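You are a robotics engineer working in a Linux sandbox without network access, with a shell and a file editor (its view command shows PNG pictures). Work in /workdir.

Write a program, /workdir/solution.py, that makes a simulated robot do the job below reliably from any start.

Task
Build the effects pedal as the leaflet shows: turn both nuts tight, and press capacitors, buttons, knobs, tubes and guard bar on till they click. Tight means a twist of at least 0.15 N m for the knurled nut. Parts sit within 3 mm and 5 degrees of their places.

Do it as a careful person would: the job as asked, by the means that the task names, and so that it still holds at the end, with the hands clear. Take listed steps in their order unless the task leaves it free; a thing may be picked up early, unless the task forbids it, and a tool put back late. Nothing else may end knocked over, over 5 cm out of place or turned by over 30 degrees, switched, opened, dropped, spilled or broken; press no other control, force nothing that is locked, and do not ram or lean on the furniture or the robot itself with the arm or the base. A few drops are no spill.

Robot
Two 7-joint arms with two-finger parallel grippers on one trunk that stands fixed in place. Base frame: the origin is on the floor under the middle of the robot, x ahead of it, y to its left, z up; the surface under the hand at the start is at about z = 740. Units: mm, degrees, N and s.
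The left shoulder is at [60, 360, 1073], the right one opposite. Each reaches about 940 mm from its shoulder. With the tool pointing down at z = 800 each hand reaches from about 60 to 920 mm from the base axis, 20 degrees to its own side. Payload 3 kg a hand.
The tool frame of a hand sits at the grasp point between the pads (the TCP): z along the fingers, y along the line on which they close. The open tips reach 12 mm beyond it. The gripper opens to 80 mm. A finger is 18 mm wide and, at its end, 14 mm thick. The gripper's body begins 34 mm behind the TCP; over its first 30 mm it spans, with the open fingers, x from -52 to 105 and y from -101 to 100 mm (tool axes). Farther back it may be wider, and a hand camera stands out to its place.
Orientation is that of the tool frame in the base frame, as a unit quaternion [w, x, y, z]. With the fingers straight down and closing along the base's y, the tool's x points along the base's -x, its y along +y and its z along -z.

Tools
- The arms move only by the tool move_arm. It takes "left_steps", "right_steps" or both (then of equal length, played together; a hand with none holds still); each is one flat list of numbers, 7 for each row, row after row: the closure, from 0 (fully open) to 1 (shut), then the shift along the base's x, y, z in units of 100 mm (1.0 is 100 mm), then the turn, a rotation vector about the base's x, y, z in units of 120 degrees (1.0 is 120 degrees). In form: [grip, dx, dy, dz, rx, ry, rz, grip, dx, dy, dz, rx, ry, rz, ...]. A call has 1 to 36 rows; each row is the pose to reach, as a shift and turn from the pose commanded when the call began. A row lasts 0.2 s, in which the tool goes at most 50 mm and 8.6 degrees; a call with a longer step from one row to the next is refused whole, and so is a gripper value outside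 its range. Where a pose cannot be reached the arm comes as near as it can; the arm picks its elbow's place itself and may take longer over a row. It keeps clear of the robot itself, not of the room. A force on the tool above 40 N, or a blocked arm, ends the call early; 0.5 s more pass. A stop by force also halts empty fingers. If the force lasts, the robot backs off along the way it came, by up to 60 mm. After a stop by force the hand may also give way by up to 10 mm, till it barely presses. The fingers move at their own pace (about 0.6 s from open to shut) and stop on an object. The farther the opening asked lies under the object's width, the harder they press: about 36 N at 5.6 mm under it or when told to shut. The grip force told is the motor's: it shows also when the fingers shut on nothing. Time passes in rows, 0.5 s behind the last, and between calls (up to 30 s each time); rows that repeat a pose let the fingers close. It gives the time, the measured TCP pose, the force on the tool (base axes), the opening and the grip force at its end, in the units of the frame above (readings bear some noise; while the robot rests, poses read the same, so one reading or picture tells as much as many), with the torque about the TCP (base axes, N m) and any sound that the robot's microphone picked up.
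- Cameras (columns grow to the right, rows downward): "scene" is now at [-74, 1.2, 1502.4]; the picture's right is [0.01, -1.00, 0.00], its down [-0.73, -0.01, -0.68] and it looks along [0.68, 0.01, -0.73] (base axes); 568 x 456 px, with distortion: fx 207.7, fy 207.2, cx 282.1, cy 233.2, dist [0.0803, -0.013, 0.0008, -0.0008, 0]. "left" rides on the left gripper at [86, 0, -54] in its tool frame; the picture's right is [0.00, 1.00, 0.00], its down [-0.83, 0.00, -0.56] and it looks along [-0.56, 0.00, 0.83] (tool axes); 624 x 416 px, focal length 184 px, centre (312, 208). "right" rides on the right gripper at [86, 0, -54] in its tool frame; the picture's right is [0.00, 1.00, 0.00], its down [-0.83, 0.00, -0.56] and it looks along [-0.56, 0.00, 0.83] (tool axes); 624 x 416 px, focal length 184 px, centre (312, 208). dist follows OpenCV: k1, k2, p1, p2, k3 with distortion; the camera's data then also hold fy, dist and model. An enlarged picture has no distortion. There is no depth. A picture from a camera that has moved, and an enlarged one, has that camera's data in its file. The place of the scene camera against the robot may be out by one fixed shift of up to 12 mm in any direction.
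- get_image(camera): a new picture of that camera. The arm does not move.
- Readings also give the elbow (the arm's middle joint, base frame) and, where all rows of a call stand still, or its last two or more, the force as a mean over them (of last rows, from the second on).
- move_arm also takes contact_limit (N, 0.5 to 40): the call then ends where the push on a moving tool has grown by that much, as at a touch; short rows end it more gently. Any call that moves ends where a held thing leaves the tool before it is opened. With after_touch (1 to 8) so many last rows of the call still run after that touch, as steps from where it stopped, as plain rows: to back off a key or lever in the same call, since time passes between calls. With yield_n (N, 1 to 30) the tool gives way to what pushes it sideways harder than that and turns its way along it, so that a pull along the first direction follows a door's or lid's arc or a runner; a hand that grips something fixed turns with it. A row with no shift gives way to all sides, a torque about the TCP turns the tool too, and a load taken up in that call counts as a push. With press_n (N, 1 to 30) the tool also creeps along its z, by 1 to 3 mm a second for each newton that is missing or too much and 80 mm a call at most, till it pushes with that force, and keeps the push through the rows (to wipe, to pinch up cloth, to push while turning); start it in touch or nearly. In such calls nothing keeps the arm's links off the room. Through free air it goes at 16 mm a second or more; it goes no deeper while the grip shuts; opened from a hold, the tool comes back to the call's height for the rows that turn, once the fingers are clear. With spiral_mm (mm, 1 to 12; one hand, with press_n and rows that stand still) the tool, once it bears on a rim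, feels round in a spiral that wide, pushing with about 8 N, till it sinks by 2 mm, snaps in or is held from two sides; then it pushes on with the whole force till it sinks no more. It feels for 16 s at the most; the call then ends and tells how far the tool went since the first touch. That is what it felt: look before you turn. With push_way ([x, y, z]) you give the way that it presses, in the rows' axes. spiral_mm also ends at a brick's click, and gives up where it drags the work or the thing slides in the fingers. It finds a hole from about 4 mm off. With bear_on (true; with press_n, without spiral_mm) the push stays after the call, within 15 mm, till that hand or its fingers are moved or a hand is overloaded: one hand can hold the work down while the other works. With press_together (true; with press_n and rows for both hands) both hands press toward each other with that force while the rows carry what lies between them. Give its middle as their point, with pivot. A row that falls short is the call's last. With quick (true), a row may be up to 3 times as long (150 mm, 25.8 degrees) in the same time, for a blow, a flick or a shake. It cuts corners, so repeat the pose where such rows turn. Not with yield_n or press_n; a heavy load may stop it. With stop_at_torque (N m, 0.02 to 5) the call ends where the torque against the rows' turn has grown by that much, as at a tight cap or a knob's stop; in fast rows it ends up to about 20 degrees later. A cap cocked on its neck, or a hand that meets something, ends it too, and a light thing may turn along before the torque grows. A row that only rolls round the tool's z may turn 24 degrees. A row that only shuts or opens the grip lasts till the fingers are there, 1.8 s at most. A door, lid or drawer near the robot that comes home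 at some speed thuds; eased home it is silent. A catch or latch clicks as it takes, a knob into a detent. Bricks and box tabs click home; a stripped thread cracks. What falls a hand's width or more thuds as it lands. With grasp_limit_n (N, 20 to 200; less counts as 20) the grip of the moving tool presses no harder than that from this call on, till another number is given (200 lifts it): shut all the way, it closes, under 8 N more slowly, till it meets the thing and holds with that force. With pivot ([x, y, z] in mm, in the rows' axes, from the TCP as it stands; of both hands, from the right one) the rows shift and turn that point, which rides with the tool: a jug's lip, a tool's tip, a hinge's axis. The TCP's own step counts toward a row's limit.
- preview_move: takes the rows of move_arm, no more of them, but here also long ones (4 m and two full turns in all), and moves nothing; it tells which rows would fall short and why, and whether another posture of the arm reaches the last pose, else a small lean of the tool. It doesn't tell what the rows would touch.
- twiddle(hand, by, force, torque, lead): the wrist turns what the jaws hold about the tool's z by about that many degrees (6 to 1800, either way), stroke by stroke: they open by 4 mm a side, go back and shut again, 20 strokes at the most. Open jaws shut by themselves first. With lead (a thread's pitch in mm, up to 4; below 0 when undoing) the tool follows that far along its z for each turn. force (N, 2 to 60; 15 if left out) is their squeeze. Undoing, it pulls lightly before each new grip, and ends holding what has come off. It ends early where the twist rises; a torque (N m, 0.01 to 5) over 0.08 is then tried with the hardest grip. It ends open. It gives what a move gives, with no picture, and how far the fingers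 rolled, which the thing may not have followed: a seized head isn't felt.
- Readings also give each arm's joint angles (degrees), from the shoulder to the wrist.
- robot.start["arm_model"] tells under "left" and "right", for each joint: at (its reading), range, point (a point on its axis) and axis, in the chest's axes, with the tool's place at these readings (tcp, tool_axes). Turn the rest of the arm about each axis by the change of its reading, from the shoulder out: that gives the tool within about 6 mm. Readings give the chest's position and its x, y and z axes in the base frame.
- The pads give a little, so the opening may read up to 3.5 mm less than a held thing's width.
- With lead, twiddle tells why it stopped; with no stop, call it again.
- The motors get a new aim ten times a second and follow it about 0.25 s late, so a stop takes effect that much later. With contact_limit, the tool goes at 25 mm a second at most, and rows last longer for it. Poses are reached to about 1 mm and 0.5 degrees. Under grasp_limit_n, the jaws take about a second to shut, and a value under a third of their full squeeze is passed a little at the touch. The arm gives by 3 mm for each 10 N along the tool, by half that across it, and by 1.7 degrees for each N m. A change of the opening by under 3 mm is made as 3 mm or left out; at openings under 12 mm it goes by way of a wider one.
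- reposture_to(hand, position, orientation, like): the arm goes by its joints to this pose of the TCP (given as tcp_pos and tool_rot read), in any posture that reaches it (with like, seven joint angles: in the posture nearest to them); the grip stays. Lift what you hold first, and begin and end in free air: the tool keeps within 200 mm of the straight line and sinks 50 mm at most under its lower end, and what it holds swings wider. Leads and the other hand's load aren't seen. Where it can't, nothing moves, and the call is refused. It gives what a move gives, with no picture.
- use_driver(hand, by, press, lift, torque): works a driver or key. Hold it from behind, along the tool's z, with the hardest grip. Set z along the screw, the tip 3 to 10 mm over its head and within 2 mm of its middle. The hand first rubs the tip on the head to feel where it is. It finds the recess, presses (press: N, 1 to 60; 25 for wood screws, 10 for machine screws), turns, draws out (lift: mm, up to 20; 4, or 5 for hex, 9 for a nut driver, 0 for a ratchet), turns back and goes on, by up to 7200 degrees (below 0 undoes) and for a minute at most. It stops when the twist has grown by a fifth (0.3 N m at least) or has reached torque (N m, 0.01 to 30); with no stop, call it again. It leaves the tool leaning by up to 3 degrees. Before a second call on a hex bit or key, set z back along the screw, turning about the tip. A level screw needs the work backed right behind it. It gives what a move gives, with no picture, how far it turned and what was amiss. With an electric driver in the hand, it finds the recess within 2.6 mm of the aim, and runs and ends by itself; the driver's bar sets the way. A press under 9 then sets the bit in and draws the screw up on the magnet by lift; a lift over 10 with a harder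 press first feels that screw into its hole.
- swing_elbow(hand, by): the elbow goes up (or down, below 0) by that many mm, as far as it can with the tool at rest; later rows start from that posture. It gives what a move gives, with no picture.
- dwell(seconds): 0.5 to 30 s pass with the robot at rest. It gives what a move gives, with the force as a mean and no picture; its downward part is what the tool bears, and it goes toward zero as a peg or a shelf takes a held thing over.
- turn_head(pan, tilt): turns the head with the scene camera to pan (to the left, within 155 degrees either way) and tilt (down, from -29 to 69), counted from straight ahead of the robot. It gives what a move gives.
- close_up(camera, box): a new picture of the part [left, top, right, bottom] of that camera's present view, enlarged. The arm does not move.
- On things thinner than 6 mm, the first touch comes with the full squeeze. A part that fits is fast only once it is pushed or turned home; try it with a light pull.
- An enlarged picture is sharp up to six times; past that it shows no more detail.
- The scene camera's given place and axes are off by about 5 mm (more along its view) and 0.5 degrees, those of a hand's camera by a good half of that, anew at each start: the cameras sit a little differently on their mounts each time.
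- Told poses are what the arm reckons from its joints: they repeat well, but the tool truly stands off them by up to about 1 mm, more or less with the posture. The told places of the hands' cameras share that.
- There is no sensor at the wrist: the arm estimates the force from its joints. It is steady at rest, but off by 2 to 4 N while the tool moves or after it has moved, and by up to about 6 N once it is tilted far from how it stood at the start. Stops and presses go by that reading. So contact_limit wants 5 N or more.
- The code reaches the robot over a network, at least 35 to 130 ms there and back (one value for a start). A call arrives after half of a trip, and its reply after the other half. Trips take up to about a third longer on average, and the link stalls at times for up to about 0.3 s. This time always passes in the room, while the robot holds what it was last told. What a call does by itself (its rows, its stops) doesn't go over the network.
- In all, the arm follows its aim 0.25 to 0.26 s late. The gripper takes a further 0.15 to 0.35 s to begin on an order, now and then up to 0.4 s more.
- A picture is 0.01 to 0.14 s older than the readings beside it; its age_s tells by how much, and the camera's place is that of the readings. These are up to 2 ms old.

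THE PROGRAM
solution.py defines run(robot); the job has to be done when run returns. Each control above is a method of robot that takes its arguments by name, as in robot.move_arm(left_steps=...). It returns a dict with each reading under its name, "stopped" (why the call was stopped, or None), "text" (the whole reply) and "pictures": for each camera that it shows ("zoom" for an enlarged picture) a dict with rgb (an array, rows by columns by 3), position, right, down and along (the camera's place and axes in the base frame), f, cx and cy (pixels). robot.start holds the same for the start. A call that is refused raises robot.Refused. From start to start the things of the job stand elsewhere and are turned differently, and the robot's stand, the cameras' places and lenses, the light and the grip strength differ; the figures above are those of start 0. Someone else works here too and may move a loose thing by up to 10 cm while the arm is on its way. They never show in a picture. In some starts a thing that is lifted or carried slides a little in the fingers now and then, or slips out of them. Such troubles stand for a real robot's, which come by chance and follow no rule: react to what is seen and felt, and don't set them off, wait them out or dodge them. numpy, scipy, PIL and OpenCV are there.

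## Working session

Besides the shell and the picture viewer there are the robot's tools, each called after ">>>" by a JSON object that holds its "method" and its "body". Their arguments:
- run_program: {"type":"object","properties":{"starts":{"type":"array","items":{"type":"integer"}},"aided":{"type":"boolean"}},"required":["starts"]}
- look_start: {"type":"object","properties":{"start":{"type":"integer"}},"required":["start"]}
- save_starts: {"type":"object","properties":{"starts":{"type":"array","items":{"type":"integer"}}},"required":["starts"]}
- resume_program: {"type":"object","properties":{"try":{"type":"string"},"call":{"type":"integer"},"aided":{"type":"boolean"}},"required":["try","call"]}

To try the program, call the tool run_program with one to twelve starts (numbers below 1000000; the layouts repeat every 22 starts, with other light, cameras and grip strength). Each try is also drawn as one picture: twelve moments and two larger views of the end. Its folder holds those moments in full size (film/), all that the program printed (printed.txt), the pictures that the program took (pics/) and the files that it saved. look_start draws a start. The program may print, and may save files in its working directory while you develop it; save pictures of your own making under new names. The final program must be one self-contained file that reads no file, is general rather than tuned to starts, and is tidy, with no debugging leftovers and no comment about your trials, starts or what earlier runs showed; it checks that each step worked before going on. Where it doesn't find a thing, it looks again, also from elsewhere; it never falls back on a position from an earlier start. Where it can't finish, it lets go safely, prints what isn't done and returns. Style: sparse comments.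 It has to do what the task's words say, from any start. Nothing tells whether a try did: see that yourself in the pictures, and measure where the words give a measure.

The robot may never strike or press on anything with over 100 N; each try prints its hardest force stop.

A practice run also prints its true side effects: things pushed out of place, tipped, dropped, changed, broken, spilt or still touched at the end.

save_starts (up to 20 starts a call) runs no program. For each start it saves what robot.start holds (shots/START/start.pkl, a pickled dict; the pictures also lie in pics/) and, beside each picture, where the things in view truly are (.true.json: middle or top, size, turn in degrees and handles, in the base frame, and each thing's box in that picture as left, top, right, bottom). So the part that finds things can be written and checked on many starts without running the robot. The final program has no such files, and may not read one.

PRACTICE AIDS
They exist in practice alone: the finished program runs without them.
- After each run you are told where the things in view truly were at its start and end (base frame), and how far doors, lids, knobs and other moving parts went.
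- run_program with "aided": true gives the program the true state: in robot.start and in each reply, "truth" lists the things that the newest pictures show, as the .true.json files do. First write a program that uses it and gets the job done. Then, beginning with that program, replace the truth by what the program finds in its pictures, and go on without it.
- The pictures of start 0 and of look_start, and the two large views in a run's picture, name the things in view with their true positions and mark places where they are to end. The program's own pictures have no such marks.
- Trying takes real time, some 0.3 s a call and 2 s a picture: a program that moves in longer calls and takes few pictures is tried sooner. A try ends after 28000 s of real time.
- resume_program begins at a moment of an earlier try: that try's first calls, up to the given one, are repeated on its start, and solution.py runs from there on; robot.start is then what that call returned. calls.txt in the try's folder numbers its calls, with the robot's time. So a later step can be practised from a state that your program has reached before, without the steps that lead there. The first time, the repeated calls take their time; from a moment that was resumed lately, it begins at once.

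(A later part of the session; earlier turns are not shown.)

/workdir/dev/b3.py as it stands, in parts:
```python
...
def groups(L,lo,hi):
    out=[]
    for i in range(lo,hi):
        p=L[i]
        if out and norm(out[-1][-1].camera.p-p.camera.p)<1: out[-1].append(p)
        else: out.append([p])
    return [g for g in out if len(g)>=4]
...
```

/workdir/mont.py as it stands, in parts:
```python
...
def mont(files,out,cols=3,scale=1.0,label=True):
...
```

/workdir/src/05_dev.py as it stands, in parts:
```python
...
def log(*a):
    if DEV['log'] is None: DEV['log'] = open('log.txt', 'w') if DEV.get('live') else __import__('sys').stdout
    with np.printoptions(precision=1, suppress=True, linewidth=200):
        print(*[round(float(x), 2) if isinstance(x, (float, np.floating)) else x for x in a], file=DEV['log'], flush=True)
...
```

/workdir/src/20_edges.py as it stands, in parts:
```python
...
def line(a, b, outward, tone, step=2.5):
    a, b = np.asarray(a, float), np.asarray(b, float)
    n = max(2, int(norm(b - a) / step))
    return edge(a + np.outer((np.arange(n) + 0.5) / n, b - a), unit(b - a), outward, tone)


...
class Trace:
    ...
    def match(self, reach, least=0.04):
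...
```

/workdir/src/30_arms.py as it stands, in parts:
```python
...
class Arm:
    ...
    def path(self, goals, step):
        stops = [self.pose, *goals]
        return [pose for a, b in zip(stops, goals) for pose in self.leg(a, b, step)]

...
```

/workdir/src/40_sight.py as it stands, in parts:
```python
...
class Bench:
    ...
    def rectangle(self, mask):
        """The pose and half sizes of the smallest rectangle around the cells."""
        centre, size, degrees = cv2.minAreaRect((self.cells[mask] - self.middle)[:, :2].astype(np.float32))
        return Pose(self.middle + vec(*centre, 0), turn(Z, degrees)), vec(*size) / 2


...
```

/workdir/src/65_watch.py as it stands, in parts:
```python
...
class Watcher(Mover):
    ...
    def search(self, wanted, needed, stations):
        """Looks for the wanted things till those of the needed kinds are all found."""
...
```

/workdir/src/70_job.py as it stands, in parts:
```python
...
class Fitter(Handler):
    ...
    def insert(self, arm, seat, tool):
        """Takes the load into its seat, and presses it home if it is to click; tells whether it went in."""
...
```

>>> {"method": "run_program", "body": {"starts": [12,14,19,21], "aided": true}}

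```text
start 12: the program ran to its end; ended at 3992 s after 2103 calls; force stops 0; side effects: fuzz guard on the floor; picture: runs/019_start12/film.png
truly, at the start (base frame, mm): circuit board middle [625.0, 224.0, 770.0], turned -173.0 degrees; transformer middle [621.0, -67.0, 761.0], turned -3.0 degrees; pedal cover middle [790.0, 235.0, 772.0], turned -90.0 degrees; blue capacitor middle [870.0, -260.0, 756.0], turned -6.0 degrees; blue capacitor middle [662.0, -117.0, 756.0], turned -92.0 degrees; knurled nut middle [605.0, 114.0, 754.0], turned -94.0 degrees; knurled nut middle [753.0, -265.0, 754.0], turned 62.0 degrees; foot button middle [821.0, 108.0, 756.0], turned 156.0 degrees; foot button middle [807.0, -211.0, 756.0], turned -161.0 degrees; cream knob middle [668.0, -169.0, 757.0], turned -12.0 degrees; yellow knob middle [597.0, -260.0, 757.0], turned -91.0 degrees; teal knob middle [685.0, 119.0, 757.0], turned 11.0 degrees; amplifier tube middle [812.0, -136.0, 759.0], turned 143.0 degrees; amplifier tube middle [589.0, -221.0, 759.0], turned 21.0 degrees; guard bar middle [840.0, -240.0, 783.0], turned -90.0 degrees; pedal base middle [755.0, -10.0, 783.0], turned -90.0 degrees
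truly, at the end (base frame, mm): circuit board middle [783.0, -11.0, 787.0], turned -91.0 degrees; transformer middle [723.0, -9.0, 772.0], turned -91.0 degrees; pedal cover middle [757.0, -10.0, 778.0], turned -91.0 degrees; blue capacitor middle [798.0, 42.0, 779.0], turned -125.0 degrees; blue capacitor middle [795.0, -64.0, 779.0], turned 126.0 degrees; knurled nut middle [721.0, 43.0, 802.0], turned 179.0 degrees; knurled nut middle [719.0, -61.0, 802.0], turned 130.0 degrees; foot button middle [721.0, 43.0, 816.0], turned 95.0 degrees; foot button middle [719.0, -61.0, 816.0], turned -88.0 degrees; cream knob middle [765.0, 34.0, 807.0], turned 17.0 degrees; yellow knob middle [764.0, -10.0, 807.0], turned -33.0 degrees; teal knob middle [763.0, -54.0, 807.0], turned 40.0 degrees; amplifier tube middle [797.0, 13.0, 811.0], turned 90.0 degrees; amplifier tube middle [796.0, -35.0, 811.0], turned 75.0 degrees; guard bar middle [183.0, -628.0, 5.0], turned 103.0 degrees
Stopped: the guard bar could not be fitted
Not done: guard bar

start 14: the program ran to its end; ended at 4622 s after 2198 calls; force stops 0; side effects: none; picture: runs/019_start14/film.png
truly, at the start (base frame, mm): circuit board middle [500.0, 235.0, 778.0], turned -90.0 degrees; transformer middle [426.0, 60.0, 761.0], turned 135.0 degrees; pedal cover middle [640.0, 235.0, 772.0], turned -90.0 degrees; blue capacitor middle [557.0, 128.0, 756.0], turned 40.0 degrees; blue capacitor middle [639.0, -190.0, 756.0], turned 91.0 degrees; knurled nut middle [457.0, 120.0, 754.0], turned -40.0 degrees; knurled nut middle [704.0, -94.0, 754.0], turned 100.0 degrees; foot button middle [428.0, -43.0, 756.0], turned 3.0 degrees; foot button middle [703.0, -8.0, 756.0], turned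 -161.0 degrees; cream knob middle [731.0, -226.0, 757.0], turned 178.0 degrees; yellow knob middle [416.0, -233.0, 757.0], turned -129.0 degrees; teal knob middle [732.0, 129.0, 757.0], turned -60.0 degrees; amplifier tube middle [591.0, -241.0, 759.0], turned 3.0 degrees; amplifier tube middle [498.0, -247.0, 759.0], turned 88.0 degrees; guard bar middle [690.0, -240.0, 783.0], turned -90.0 degrees; pedal base middle [605.0, -10.0, 783.0], turned -90.0 degrees
truly, at the end (base frame, mm): circuit board middle [633.0, -10.0, 787.0], turned -91.0 degrees; transformer middle [573.0, -8.0, 772.0], turned -91.0 degrees; pedal cover middle [607.0, -9.0, 778.0], turned -91.0 degrees; blue capacitor middle [648.0, 43.0, 779.0], turned 48.0 degrees; blue capacitor middle [646.0, -63.0, 779.0], turned -51.0 degrees; knurled nut middle [570.0, -60.0, 802.0], turned -151.0 degrees; knurled nut middle [572.0, 44.0, 802.0], turned 169.0 degrees; foot button middle [572.0, 44.0, 816.0], turned -50.0 degrees; foot button middle [570.0, -60.0, 816.0], turned -86.0 degrees; cream knob middle [615.0, 35.0, 807.0], turned 144.0 degrees; yellow knob middle [614.0, -9.0, 807.0], turned -54.0 degrees; teal knob middle [613.0, -53.0, 807.0], turned -105.0 degrees; amplifier tube middle [647.0, -34.0, 811.0], turned -43.0 degrees; amplifier tube middle [648.0, 14.0, 811.0], turned -168.0 degrees; guard bar middle [696.0, -2.0, 769.0], turned -91.0 degrees; teal t-shirt middle [879.0, 482.0, 783.0], its own corners (two of the hem, then the upper outer ends) [[971.0, 492.0, 743.0], [868.0, 467.0, 743.0], [962.0, 594.0, 755.0], [947.0, 423.0, 741.0]], the middle of its top edge [769.0, 514.0, 745.0], 12% lying open
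Stopped: the guard bar could not be fitted
Not done: guard bar

start 19: the program ran to its end; ended at 1448 s after 878 calls; force stops 22, the hardest at 41 N; side effects: fuzz button0 is still touched; pedal board is still touched; picture: runs/019_start19/film.png
truly, at the start (base frame, mm): circuit board middle [539.0, 346.0, 774.0], turned -118.0 degrees; transformer middle [522.0, -175.0, 761.0], turned 69.0 degrees; pedal cover middle [744.0, 312.0, 772.0], turned -14.0 degrees; blue capacitor middle [831.0, 155.0, 756.0], turned -58.0 degrees; blue capacitor middle [585.0, 211.0, 756.0], turned -62.0 degrees; knurled nut middle [666.0, -57.0, 754.0], turned -108.0 degrees; knurled nut middle [809.0, 95.0, 754.0], turned -157.0 degrees; foot button middle [516.0, 38.0, 756.0], turned 35.0 degrees; foot button middle [833.0, -1.0, 756.0], turned -57.0 degrees; cream knob middle [833.0, -80.0, 757.0], turned 119.0 degrees; yellow knob middle [614.0, -133.0, 757.0], turned 105.0 degrees; teal knob middle [831.0, -155.0, 757.0], turned 4.0 degrees; amplifier tube middle [565.0, -3.0, 759.0], turned -154.0 degrees; amplifier tube middle [662.0, -121.0, 759.0], turned 51.0 degrees; guard bar middle [790.0, -140.0, 783.0], turned -90.0 degrees; pedal base middle [705.0, 90.0, 783.0], turned -90.0 degrees
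truly, at the end (base frame, mm): circuit board middle [731.0, 92.0, 787.0], turned -92.0 degrees; transformer middle [671.0, 94.0, 772.0], turned -92.0 degrees; pedal cover middle [705.0, 94.0, 778.0], turned -92.0 degrees; blue capacitor middle [746.0, 145.0, 779.0], turned -155.0 degrees; blue capacitor middle [744.0, 39.0, 779.0], turned 130.0 degrees; knurled nut middle [667.0, 42.0, 802.0], turned -43.0 degrees; knurled nut middle [670.0, 146.0, 802.0], turned 130.0 degrees; foot button middle [603.0, 42.0, 840.0], turned 108.0 degrees; foot button middle [667.0, 42.0, 816.0], turned 1.0 degrees; cream knob middle [834.0, -79.0, 757.0], turned 119.0 degrees; yellow knob middle [615.0, -133.0, 757.0], turned 105.0 degrees; teal knob middle [832.0, -154.0, 757.0], turned 4.0 degrees; amplifier tube middle [624.0, 25.0, 759.0], turned -155.0 degrees; amplifier tube middle [662.0, -121.0, 759.0], turned 51.0 degrees; guard bar middle [791.0, -139.0, 783.0], turned -90.0 degrees; pedal kit board middle [686.0, 90.0, 749.0], turned -90.0 degrees
Stopped: the button could not be fitted
Not done: button, cream knob, yellow knob, teal knob, tube, tube, guard bar

start 21: the program ran to its end; ended at 952 s after 621 calls; force stops 0; side effects: none; picture: runs/019_start21/film.png
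truly, at the start (base frame, mm): circuit board middle [543.0, 202.0, 776.0], turned 48.0 degrees; transformer middle [773.0, 59.0, 761.0], turned 50.0 degrees; pedal cover middle [690.0, 185.0, 772.0], turned -90.0 degrees; blue capacitor middle [751.0, -198.0, 756.0], turned 99.0 degrees; blue capacitor middle [767.0, -344.0, 756.0], turned -6.0 degrees; knurled nut middle [468.0, -330.0, 754.0], turned 130.0 degrees; knurled nut middle [478.0, -200.0, 754.0], turned -143.0 degrees; foot button middle [588.0, 68.0, 756.0], turned 66.0 degrees; foot button middle [626.0, -189.0, 756.0], turned 0.0 degrees; cream knob middle [668.0, -232.0, 757.0], turned 8.0 degrees; yellow knob middle [552.0, -156.0, 757.0], turned 147.0 degrees; teal knob middle [711.0, -165.0, 757.0], turned -60.0 degrees; amplifier tube middle [581.0, -296.0, 759.0], turned 58.0 degrees; amplifier tube middle [632.0, -229.0, 759.0], turned 52.0 degrees; guard bar middle [740.0, -290.0, 783.0], turned -90.0 degrees; pedal base middle [655.0, -60.0, 783.0], turned -90.0 degrees
truly, at the end (base frame, mm): circuit board middle [683.0, -61.0, 787.0], turned -90.0 degrees; transformer middle [623.0, -60.0, 772.0], turned 90.0 degrees; pedal cover middle [690.0, 185.0, 772.0], turned -90.0 degrees; blue capacitor middle [697.0, -8.0, 779.0], turned -109.0 degrees; blue capacitor middle [758.0, -334.0, 756.0], turned 178.0 degrees; knurled nut middle [468.0, -330.0, 754.0], turned 130.0 degrees; knurled nut middle [478.0, -200.0, 754.0], turned -143.0 degrees; foot button middle [588.0, 68.0, 756.0], turned 66.0 degrees; foot button middle [626.0, -189.0, 756.0], turned 0.0 degrees; cream knob middle [668.0, -232.0, 757.0], turned 8.0 degrees; yellow knob middle [552.0, -156.0, 757.0], turned 147.0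 degrees; teal knob middle [711.0, -165.0, 757.0], turned -60.0 degrees; amplifier tube middle [581.0, -296.0, 759.0], turned 58.0 degrees; amplifier tube middle [632.0, -229.0, 759.0], turned 52.0 degrees; guard bar middle [765.0, -290.0, 761.0], turned -96.0 degrees; blue plug middle [921.0, -547.0, 746.0], turned 90.0 degrees
Stopped: the capacitor could not be fitted
Not done: capacitor, cover, nut, nut, button, button, cream knob, yellow knob, teal knob, tube, tube, guard bar
```

```bash
cd /workdir; cat > dev/sc.py <<'E'
import re,glob,sys,numpy as np,cv2
sys.path.insert(0,'/workdir'); from mont import mont
ims=[]; drift=[]
for d in sorted(glob.glob(f'/workdir/runs/{sys.argv[1]}_start*')):
    cur=None; S=[]
    for l in open(d+'/log.txt'):
        if l.startswith('SCANSTART'): cur=dict(name=re.match(r'SCANSTART ([a-z ]+?) (left|right)',l).groups(),yaw=float(l.split()[-1]),pts=[],lower=[]); S.append(cur)
        elif l.startswith('SCAN '):
            v=[float(x) for x in re.findall(r'-?\d+\.?\d*',l)]; cur['pts'].append(v); drift.append([np.hypot(v[0]-v[4],v[1]-v[5]),np.hypot(v[6],v[7])])
        elif l.startswith('lower') and cur is not None: cur['lower'].append(l)
    for s in S:
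        im=np.full((130,130,3),255,np.uint8); k=22
        for r in (1,2): cv2.circle(im,(65,65),r*k,(200,200,200),1)
        a=np.radians(s['yaw']); cv2.line(im,(65,65),(int(65+55*np.cos(a)),int(65-55*np.sin(a))),(255,160,0),1)
        for v in s['pts']:
            ok=v[2]<v[3]+1.3; cv2.circle(im,(int(65+k*v[0]),int(65-k*v[1])),3,(0,170,0) if ok else (0,0,255),-1)
        cv2.putText(im,d[-2:]+' '+s['name'][0][:7]+' '+s['name'][1][0],(2,10),0,0.38,(0,0,0)); cv2.rectangle(im,(0,0),(129,129),(0,0,0),1); ims.append(im)
mont(ims,'/tmp/a.png',10); print('drift',np.percentile(drift,[50,90,99],axis=0))
E
python dev/sc.py 019; for s in 12 14 19 21; do echo == $s; grep -a 'TROUBLE\|BUG\|RETRY\|NOT DONE\|SLID\|CARRY\|CLEAR\|tight' runs/019_start$s/log.txt | cut -c1-130 | uniq -c | head -24; done
```

```text
drift [[0.52697249 0.48      ]
 [0.94410366 0.88248416]
 [2.11258721 1.81714893]]
== 12
      1 CARRY capacitor ('right', 9.1, np.float64(30.0), 9) to [624.8  -5.2 756.2]
      2 RETRY
      1 TROUBLE the tube does not go into its place
      1 SLID 0.73 0.85 [-4.  -0.2  1.  -0.1 -6.7 -0. ] TRUE d [-0.1  1.2  0.1] tilt 6 yaw 161.0
      1 CARRY tube ('right', 5.9, np.float64(36.01580018398595), 10) to [ 729.8 -155.2  759.5]
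      1 RETRY
      1 CARRY tube ('right', 4.7, np.float64(67.0), 0) to [624.8  54.8 759.5]
      1 TROUBLE the tube seems to have moved
      1 TROUBLE the fingers shut at 0 mm on the tube
      1 CARRY tube ('left', 4.7, np.float64(67.0), 2) to [624.8  54.8 759.5]
      1 NOT DONE guard bar TRUE d [-90.7  49.9   2.5] tilt 12 yaw -174.0 t 2367.6
      1 TROUBLE the guard bar does not sit in its place
     12 TROUBLE the guard bar is not where it was seen
== 14
      1 CARRY capacitor ('left', 2.9, np.float64(30.0), 3) to [489.3  -4.6 756.4]
      2 RETRY
      1 TROUBLE the capacitor does not go into its place
      1 NOT DONE nut TRUE d [ 0.8 -0.4 -0.1] tilt 0 yaw 169.0 t 1866.9
      1 CARRY tube ('right', 4.6, np.float64(67.0), 1) to [474.3 -79.6 759.7]
      1 CARRY tube ('right', 2.7, np.float64(30.6), 2) to [474.3 -79.6 759.7]
      1 NOT DONE guard bar TRUE d [ 49.7   7.8 -64.6] tilt 127 yaw -91.0 t 2729.8
      1 TROUBLE the guard bar does not sit in its place
      8 TROUBLE the guard bar is not where it was seen
      1 CARRY guard bar None to None
      1 TROUBLE there is no way to take the guard bar
      3 TROUBLE the guard bar is not where it was seen
== 19
      1 TROUBLE the capacitor is not where it was seen
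      1 CARRY capacitor ('left', 0.9, np.float64(24.00000000006284), 0) to [589.6  65.  756. ]
      1 CARRY nut ('left', 6.2, 34, 0) to [589.6  65.  754. ]
      1 CARRY button ('right', 5.3, 33.0, 44) to [589.6  65.  763.8]
      1 tight route -52.0 -52.5
      1 TROUBLE the right hand met something on its way
      1 tight route -52.0 -52.5
      1 TROUBLE the right hand met something on its way
      1 tight route -52.0 -52.5
      1 TROUBLE the right hand met something on its way
      1 tight route -52.0 -52.5
      1 TROUBLE the right hand met something on its way
      1 tight route -52.0 -52.5
      1 TROUBLE the right hand met something on its way
      1 tight route -52.0 -52.5
      1 TROUBLE the right hand met something on its way
      1 tight route -52.0 -52.5
      1 TROUBLE the right hand met something on its way
      1 tight route -52.0 -52.5
      1 TROUBLE the right hand met something on its way
      1 tight route -52.0 -52.5
      1 TROUBLE the right hand met something on its way
      1 tight route -52.0 -52.5
      1 TROUBLE the right hand met something on its way
== 21
      1 CARRY capacitor ('right', 4.6, np.float64(30.0), 1) to [539.9   5.2 756.7]
      1 TROUBLE the capacitor slipped out of the right hand
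      1 CARRY capacitor ('right', 4.5, np.float64(30.0), 1) to [539.9   5.2 756.7]
      1 tight route -6.01 -4.21
      1 TROUBLE the fingers met something beside the capacitor
      1 RETRY
      1 CARRY capacitor ('right', 5.4, np.float64(30.0), 15) to [539.9   5.2 756.7]
      1 tight route -1.05 2.08
      1 TROUBLE the fingers met something beside the capacitor
      1 CARRY capacitor ('right', 9.9, np.float64(30.0), 15) to [539.9   5.2 756.7]
      1 tight route -1.15 1.71
      1 TROUBLE the fingers met something beside the capacitor
      1 CARRY capacitor ('right', 10.3, np.float64(30.0), 0) to [539.9   5.2 756.7]
      1 tight route -1.03 2.07
      1 TROUBLE the fingers met something beside the capacitor
      1 CARRY capacitor ('right', 15.0, np.float64(30.0), 15) to [539.9   5.2 756.7]
      1 tight route -1.64 1.37
      1 TROUBLE the fingers met something beside the capacitor
      1 CARRY capacitor ('right', 15.3, np.float64(30.0), 0) to [539.9   5.2 756.7]
      1 tight route -1.09 1.77
      1 TROUBLE the fingers met something beside the capacitor
      1 CARRY capacitor ('right', 20.2, np.float64(30.0), 15) to [539.9   5.2 756.7]
      1 tight route -1.07 2.01
      1 TROUBLE the fingers met something beside the capacitor
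```

View /tmp/a.png

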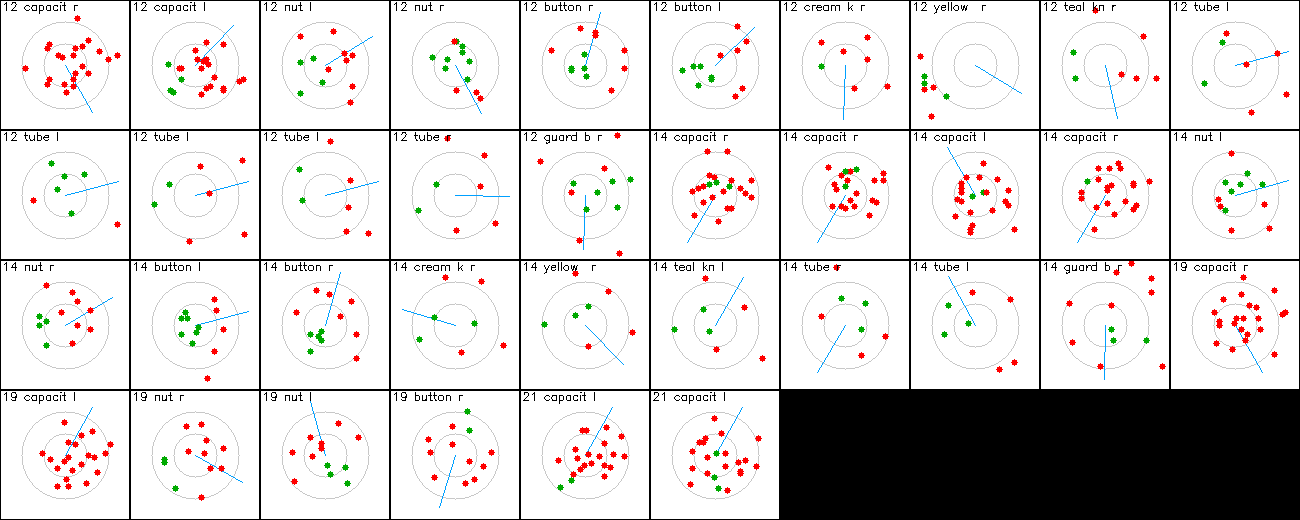

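```bash
cd /workdir; cat > dev/sc2.py <<'E'
import re,glob,sys,numpy as np,pickle
out=[]
for d in sorted(glob.glob(f'/workdir/runs/019_start*')):
    cur=None; S=[]; ld=[]; ped=None
    for l in open(d+'/log.txt'):
        if l.startswith('load '): ld.append(int(l.split()[1]))
        if l.startswith('pedal '): ped=[int(v) for v in re.match(r'pedal \[([\d, ]+)\]',l)[1].split(',')]
        if l.startswith('SCANSTART'):
            m=re.match(r'SCANSTART ([a-z ]+?) (left|right) \[(.*?)\] \[(.*?)\]',l)
            cur=dict(run='019/'+d[-2:],kind=m[1],arm=m[2],p=np.array(m[3].split(),float),rv=np.array(m[4].split(),float),yaw=float(l.split()[-1]),pts=[],lower=[],loads=ld[-2:],ped=ped); S.append(cur)
        elif l.startswith('SCAN '):
            v=[float(x) for x in re.findall(r'-?\d+\.?\d*',l)]; cur['pts'].append(v[:3]+[v[2]<v[3]+1.3])
        elif l.startswith('lower') and cur is not None and cur['kind'] in l: cur['lower'].append([float(x) for x in re.search(r'\[(.*?)\]',l)[1].split()])
        elif l.startswith(('DONE','NOT DONE','RETRY')) and cur is not None: cur['end']=l.split()[0]; cur=None
    for s in S:
        P=np.array(s['pts'],float); g=P[P[:,3]>0][:,:2]; c=g.mean(0) if len(g) else np.array([np.nan]*2); a=np.radians(s['yaw']); R=np.array([[np.cos(a),np.sin(a)],[-np.sin(a),np.cos(a)]])
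        L=np.array(s['lower']); print(s['run'],s['kind'][:7].ljust(7),s['arm'][0],'yaw%5.0f'%s['yaw'],'c',c.round(1),'tool',(R@c).round(1),'n',len(L),'last',L[-1] if len(L) else '',s.get('end'),'rims',np.unique(np.round(L[:-1,2])) if len(L)>1 else '')
    out+=S
pickle.dump(out,open('/tmp/scan.pkl','wb'))
E
python dev/sc2.py
```

```text
019/12 capacit r yaw  -60 c [nan nan] tool [nan nan] n 6 last [-0.1  1.6  0.7] DONE rims [4.]
019/12 capacit l yaw   45 c [-1.  -0.8] tool [-1.2  0.2] n 1 last [-0.  -0.2  0.1] DONE rims 
019/12 nut     l yaw   31 c [-0.7 -0.4] tool [-0.8  0. ] n 1 last [-0.8 -0.2  6. ] DONE rims 
019/12 nut     r yaw  -61 c [0.  0.3] tool [-0.3  0.2] n 1 last [-0.3 -0.3  6.7] DONE rims 
019/12 button  r yaw   74 c [-0.2 -0.1] tool [-0.2  0.2] n 1 last [ 0.2 -0.   0.5] DONE rims 
019/12 button  l yaw   44 c [-0.7 -0.4] tool [-0.8  0.2] n 2 last [-0.5 -0.4  0.5] DONE rims [7.]
019/12 cream k r yaw  -91 c [-1.1 -0.1] tool [ 0.1 -1.1] n 1 last [ 0.1 -0.1  1. ] DONE rims 
019/12 yellow  r yaw  -31 c [-2.  -0.9] tool [-1.2 -1.8] n 1 last [-2.1 -1.2  1.3] DONE rims 
019/12 teal kn r yaw  -76 c [-1.4 -0. ] tool [-0.3 -1.4] n 1 last [-0.7  0.1  0.8] DONE rims 
019/12 tube    l yaw   14 c [-1.   0.1] tool [-0.9  0.3] n 14 last [-0.7  1.   3. ] RETRY rims [3. 8.]
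019/12 tube    l yaw   14 c [0.  0.5] tool [0.2 0.5] n 14 last [-1.6 -1.1 10.1] RETRY rims [ 4.  5. 10.]
019/12 tube    l yaw   14 c [-1.5  0. ] tool [-1.5  0.4] n 14 last [-1.3 -0.1  3.2] RETRY rims [3. 8. 9.]
019/12 tube    l yaw   14 c [-1.1  0.4] tool [-1.   0.7] n 1 last [-0.1  0.1  2.6] DONE rims 
019/12 tube    r yaw   -1 c [-1.2 -0.1] tool [-1.2 -0.1] n 2 last [-0.9  0.1  1. ] DONE rims [6.]
019/12 guard b r yaw  -91 c [0.8 0.1] tool [-0.1  0.8] n 4 last [-0.7  0.   2.3] NOT rims [8.]
019/14 capacit r yaw -120 c [0.2 0.5] tool [-0.5 -0.1] n 14 last [-1.7  1.6  4.9] RETRY rims [4. 5.]
019/14 capacit r yaw -120 c [0.2 0.9] tool [-0.9 -0.3] n 14 last [-0.5 -1.2  4.6] RETRY rims [4. 5.]
019/14 capacit l yaw  120 c [0.2 0. ] tool [-0.1 -0.1] n 9 last [ 1.  -1.5  1.2] DONE rims [4. 5.]
019/14 capacit r yaw -120 c [-0.8  0.6] tool [-0.1 -1. ] n 1 last [0.2 0.7 0.1] DONE rims 
019/14 nut     l yaw   15 c [0.2 0.3] tool [0.3 0.3] n 1 last [0.5 0.5 6.9] DONE rims 
019/14 nut     r yaw   29 c [-1.  -0.1] tool [-0.9  0.4] n 1 last [-0.3 -0.   5.2] NOT rims 
019/14 button  l yaw   14 c [-0.3 -0.1] tool [-0.3 -0. ] n 1 last [-0.1 -0.  -0.5] DONE rims 
019/14 button  r yaw   74 c [-0.4 -0.6] tool [-0.7  0.2] n 1 last [-0.4 -0.4  0.2] DONE rims 
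019/14 cream k r yaw  164 c [-0.5 -0.1] tool [0.5 0.2] n 1 last [ 0.2 -0.   1.4] DONE rims 
019/14 yellow  r yaw  -46 c [-0.7  0.4] tool [-0.8 -0.2] n 3 last [-0.6  0.5  1.3] DONE rims [11.]
019/14 teal kn l yaw   59 c [-0.9  0.1] tool [-0.4  0.8] n 1 last [-0.   0.1  1.5] DONE rims 
019/14 tube    r yaw -121 c [0.5 0.7] tool [-0.8  0.1] n 1 last [0.2 0.6 0.4] DONE rims 
019/14 tube    l yaw  119 c [-1.   0.2] tool [0.6 0.8] n 2 last [-0.4 -0.2  1.5] DONE rims [7.]
019/14 guard b r yaw  -91 c [ 0.9 -0.5] tool [0.5 0.9] n 3 last [-0.2  0.1  2.6] NOT rims [8.]
019/19 capacit r yaw  -60 c [nan nan] tool [nan nan] n 7 last [-0.3  1.2  0.2] DONE rims [4.]
019/19 capacit l yaw   60 c [nan nan] tool [nan nan] n 2 last [ 0.1 -1.6  0.6] DONE rims [4.]
019/19 nut     r yaw  -30 c [-1.2 -0.7] tool [-0.7 -1.2] n 2 last [-1.1 -0.3  6.1] DONE rims [12.]
019/19 nut     l yaw  105 c [ 0.6 -0.8] tool [-0.9 -0.3] n 1 last [-0.1 -0.2  5.8] DONE rims 
019/19 button  r yaw -106 c [0.6 1.6] tool [-1.7  0.2] n 7 last [ 0.8  1.7 -0.3] DONE rims [7.]
019/21 capacit l yaw   60 c [-0.9 -1.3] tool [-1.6  0.1] n 14 last [1.6 1.5 3.8] RETRY rims [4.]
019/21 capacit l yaw   60 c [ 0.1 -0.8] tool [-0.7 -0.5] n 9 last [ 0.5 -1.3  0.4] DONE rims [4.]
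```

```bash
cd /workdir; for s in 12 14; do grep -a -A14 '^lower guard bar \[.* 2\.[36]\]' runs/019_start$s/log.txt | cut -c1-260 | sed -e 's/ j \[[^]]*\]//'; echo; done; grep -a -h -A9 '^lower guard' runs/018_start{1,7}/log.txt runs/012_start{12,16,17}/log.txt | grep -a -v '^pedal\|^member' | cut -c1-200 | sed -e 's/ j \[[^]]*\]//' | head -50
```

```text
lower guard bar [-0.7  0.   2.3] False aim [-1.2  0. ]
  .1621 move r [795.9, -11.4, 857.8] F [2.1, -2.1, 10.0] w 6.7 {'press_n': 12, 'push_way': [0, 0, -1]}
pressed 12 [0.3 0.2 1.8] False
  .1622 move r [798.5, -11.6, 857.4] F [4.7, -2.0, 18.4] w 6.7 {'press_n': 20, 'push_way': [0, 0, -1]}
pressed 20 [2.9 0.  1.4] False
  .1623 move r [800.8, -11.9, 856.3] F [8.3, -1.4, 26.9] w 6.7 {'press_n': 30, 'push_way': [0, 0, -1]}
pressed 30 [ 5.2 -0.3  0.3] False
  .1624 move r [800.5, -12.0, 856.2] F [2.1, -0.3, -1.4] w 12.8 
  .1625 move r [781.7, -11.4, 894.4] F [1.6, -0.1, -1.9] w 12.8 
pedal [164] 0.44 0.98 [ 0.6  0.2  0.2  0.1  0.  -0.1] z 0.3
member guard bar 0.28 0.92 [ 0.5 -0.3  2.7 -0.2  0.2  0.2]
  .1627 move r [746.9, 2.2, 904.2] F [3.1, -1.1, -0.9] w 80.0 
pedal [164, 165] 0.45 1.92 [ 0.   0.1 -0.   0.  -0.  -0. ] z 0.26
member guard bar 0.19 1.8 [ 0.6 -0.2  2.6  0.1  0.   0.3]
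  .1629 move r [706.1, -10.9, 853.2] F [1.3, -0.5, -2.0] w 80.0 

lower guard bar [-0.2  0.1  2.6] False aim [-0.8 -0.2]
  .1643 move r [648.4, -9.6, 858.1] F [1.8, -0.5, 10.6] w 6.8 {'press_n': 12, 'push_way': [0, 0, -1]}
pressed 12 [2.  0.2 2.1] False
  .1644 move r [650.9, -9.5, 857.1] F [4.4, -1.3, 16.7] w 6.8 {'press_n': 20, 'push_way': [0, 0, -1]}
pressed 20 [4.5 0.3 1.1] False
  .1645 move r [653.8, -9.6, 855.1] F [10.6, -0.4, 26.4] w 6.8 {'press_n': 30, 'push_way': [0, 0, -1]}
pressed 30 [ 7.4  0.2 -0.9] False
  .1646 move r [653.7, -9.5, 855.1] F [1.4, 2.2, 0.8] w 13.0 
  .1647 move r [645.0, -9.4, 898.3] F [2.5, 1.5, -0.8] w 13.0 
pedal [155] 0.44 1.0 [-0.2  0.   0.  -0.   0.1 -0.2] z 0.27
member guard bar 0.15 1.0 [ 0.2 -0.1 -0.9 -0.1 -0.3 -1.6]
  .1649 move r [696.5, -40.7, 885.0] F [-0.2, 2.2, 0.6] w 79.9 
pedal [155, 156] 0.44 1.96 [ 0.2 -0.2 -0.2 -0.  -0.1  0.1] z 0.1
member guard bar 0.17 1.77 [ 0.4  0.6  2.1  0.3 -0.6 -1.1]
  .1651 move r [559.3, -28.1, 853.0] F [0.8, 1.3, 1.7] w 79.9 

lower guard bar [0.2 1.3 2.8] False
  .667 move r [644.6, 38.8, 859.6] F [-0.6, 4.5, 8.1] w 6.7 {'press_n': 10, 'push_way': [0, 0, -1]}
pressed 10 [0.3 1.9 1.6] False
  .668 move r [645.2, 40.3, 857.6] F [-2.8, 3.8, 18.1] w 6.7 {'press_n': 20, 'push_way': [0, 0, -1]}
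pressed 20 [ 0.9  3.4 -0.4] False
  .669 move r [644.6, 41.3, 856.7] F [-5.4, 4.3, 29.3] w 6.7 {'press_n': 30, 'push_way': [0, 0, -1]} heard: snap
pressed 30 [ 0.3  4.4 -1.3] True
  .670 move r [644.6, 41.3, 856.7] F [-0.1, 0.7, 2.2] w 12.6 
  .671 move r [644.4, 36.2, 903.3] F [0.5, -0.1, 0.7] w 12.6 
--
lower guard bar [ 0.6 -0.2  5.9] False
  .716 move r [696.2, -15.6, 864.8] F [0.3, -0.9, 8.8] w 6.6 {'press_n': 10, 'push_way': [0, 0, -1]}
pressed 10 [ 1.7 -0.1  5.8] False
  .718 move r [694.9, -11.6, 858.3] F [-1.9, 1.4, 0.1] w 6.6 {'press_n': 12, 'push_way': [0, 0, -1], 'spiral_mm': 3} the right tool went since the first touch: [-1.2, 3
SPIRAL [ 0.4  3.9 -0.7] False
  .719 move r [695.7, -11.1, 856.9] F [-7.8, -0.7, 18.6] w 6.6 {'press_n': 20, 'push_way': [0, 0, -1]} heard: snap
pressed 20 [ 1.2  4.4 -2.1] True
  .720 move r [694.6, -11.2, 856.9] F [-0.5, 2.3, 0.4] w 12.9 
  .721 move r [696.7, -11.5, 908.3] F [0.3, 1.4, -2.4] w 12.9 
--
lower guard bar [0.  0.3 4.5] False
  .599 move r [796.0, -14.2, 859.9] F [-1.5, -2.2, 8.8] w 6.7 {'press_n': 10, 'push_way': [0, 0, -1]}
pressed 10 [0.8 0.5 1.2] False
  .600 move r [797.8, -14.4, 859.5] F [-2.1, -3.3, 18.3] w 6.7 {'press_n': 20, 'push_way': [0, 0, -1]}
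pressed 20 [2.6 0.3 0.8] False
  .601 move r [798.2, -14.3, 859.3] F [-4.9, -5.0, 27.5] w 6.7 {'press_n': 30, 'push_way': [0, 0, -1]}
pressed 30 [3.  0.4 0.6] False
  .602 move r [798.8, -13.9, 859.3] F [0.0, -1.5, 0.1] w 12.8 
  .603 move r [783.5, -14.3, 898.6] F [-0.4, 1.1, -1.9] w 12.8 
--
lower guard bar [ 0.8 -0.6  2.6] False
  .581 move r [741.9, 33.4, 860.9] F [0.6, 2.0, 7.9] w 6.9 {'press_n': 10, 'push_way': [0, 0, -1]}
pressed 10 [ 2.7 -0.6  2.1] False
  .582 move r [742.3, 33.5, 859.6] F [-2.0, 0.3, 18.5] w 6.9 {'press_n': 20, 'push_way': [0, 0, -1]}
pressed 20 [ 3.1 -0.5  0.8] False
  .583 move r [743.1, 34.0, 858.1] F [-1.6, -1.8, 24.8] w 7.2 {'press_n': 30, 'push_way': [0, 0, -1]}
pressed 30 [ 3.9 -0.  -0.7] False
  .584 move r [741.5, 35.7, 851.4] F [0.2, 1.2, -0.3] w 12.9  heard: snap
  .585 move r [729.6, 32.8, 899.6] F [0.2, 3.3, -3.6] w 12.9 
--
lower guard bar [0.2 0.8 1.3] False
  .549 move r [739.2, 38.0, 857.7] F [2.2, 0.2, 9.9] w 6.9 {'press_n': 10, 'push_way': [0, 0, -1]}
pressed 10 [0.8 1.4 0.3] False
  .550 move r [739.7, 38.3, 857.4] F [-1.4, -2.0, 18.6] w 6.9 {'press_n': 20, 'push_way': [0, 0, -1]}
pressed 20 [1.3 1.7 0. ] False
  .551 move r [740.7, 38.8, 850.4] F [0.3, -1.5, 20.2] w 6.9 {'press_n': 30, 'push_way': [0, 0, -1]} heard: snap
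pressed 30 [ 2.3  2.2 -7. ] True
  .552 move r [740.7, 38.7, 850.4] F [1.5, -0.8, -0.1] w 12.9 
  .553 move r [728.9, 37.9, 897.2] F [1.2, -1.1, -2.0] w 12.9 
```

```bash
cd /workdir; grep -a -A8 '^lower \(cream\|button\|tube\)' runs/018_start1/log.txt | grep -a -v '^pedal\|^member' | cut -c1-200 | sed -e 's/ j \[[^]]*\]//' | head -40; sed -n '1640,1648p' runs/019_start14/calls.txt | cut -c1-300
```

```text
lower button [-0.6  0.1  0.1] False
  .360 move r [567.5, -11.2, 824.5] F [-1.6, -1.8, 9.4] w 22.1 {'press_n': 10, 'push_way': [0, 0, -1]}
pressed 10 [-0.5  0.3 -0.2] False
  .361 move r [567.0, -11.5, 823.5] F [-6.1, -5.3, 20.7] w 22.1 {'press_n': 20, 'push_way': [0, 0, -1]} heard: snap
pressed 20 [-1.   0.  -1.2] True
  .362 move r [567.1, -11.5, 823.5] F [1.3, 0.2, 1.0] w 27.0 
  .363 move r [567.1, -11.4, 876.8] F [1.6, 0.7, -0.6] w 27.0 
--
lower button [-0.2 -0.6  0.1] False
  .432 move l [567.7, 91.6, 831.2] F [-1.9, 0.5, 9.4] w 21.3 {'press_n': 10, 'push_way': [0, 0, -1]}
pressed 10 [ 0.1 -1.  -0.1] False
  .433 move l [567.4, 91.6, 830.4] F [-6.6, 3.4, 21.0] w 21.3 {'press_n': 20, 'push_way': [0, 0, -1]} heard: snap
pressed 20 [-0.2 -1.  -0.9] True
  .434 move l [567.4, 91.7, 830.4] F [0.3, 0.4, 2.3] w 27.4 
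  .435 move l [568.6, 92.6, 884.5] F [0.4, -1.3, -0.7] w 27.4 
--
lower cream knob [ 0.6 -0.1  1.5] False
  .459 move l [611.5, 84.2, 815.0] F [-2.0, 0.8, 8.9] w 17.9 {'press_n': 10, 'push_way': [0, 0, -1]}
pressed 10 [ 0.8 -0.3  1.2] False
  .460 move l [610.9, 84.4, 814.0] F [-6.0, 2.8, 19.6] w 17.9 {'press_n': 20, 'push_way': [0, 0, -1]} heard: snap
pressed 20 [ 0.2 -0.1  0.2] True
  .461 move l [611.0, 84.5, 814.5] F [1.1, 0.2, 1.6] w 23.0 
  .462 move l [611.3, 84.7, 867.9] F [0.3, -0.7, -0.1] w 23.0 
--
lower tube [ 0.7 -0.4  1.3] False
  .574 move l [644.7, 64.1, 823.0] F [0.9, 1.0, 10.1] w 19.8 {'press_n': 10, 'push_way': [0, 0, -1]}
pressed 10 [ 0.6 -0.8  1.1] False
  .575 move l [644.5, 64.4, 822.1] F [-2.5, 0.8, 18.3] w 19.8 {'press_n': 20, 'push_way': [0, 0, -1]} heard: snap
pressed 20 [ 0.4 -0.5  0.2] True
  .576 move l [644.4, 64.6, 822.1] F [1.2, 0.2, 1.7] w 24.8 
  .577 move l [643.9, 65.5, 875.7] F [0.8, -0.6, -0.1] w 24.8 
--
lower tube [0.2 0.4 0.7] False
  .640 move r [645.1, 17.1, 823.6] F [-1.9, -1.4, 10.3] w 19.7 {'press_n': 10, 'push_way': [0, 0, -1]}
pressed 10 [0.7 0.8 0.5] False
  .641 move r [645.0, 17.0, 822.7] F [-6.7, -6.0, 19.9] w 19.7 {'press_n': 20, 'push_way': [0, 0, -1]} heard: snap
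pressed 20 [ 0.6  0.7 -0.4] True
  .642 move r [644.9, 17.0, 822.7] F [1.0, 0.2, -1.2] w 24.6 
  .643 move r [644.6, 17.1, 873.8] F [-0.9, 0.4, -0.4] w 24.6 
1640 2708.3 s move_arm
1641 2709.3 s move_arm
1642 2711.1 s move_arm
1643 2712.5 s move_arm
1644 2713.9 s move_arm
1645 2715.3 s move_arm
1646 2717.5 s move_arm
1647 2719.7 s move_arm
1648 2719.8 s close_up
```

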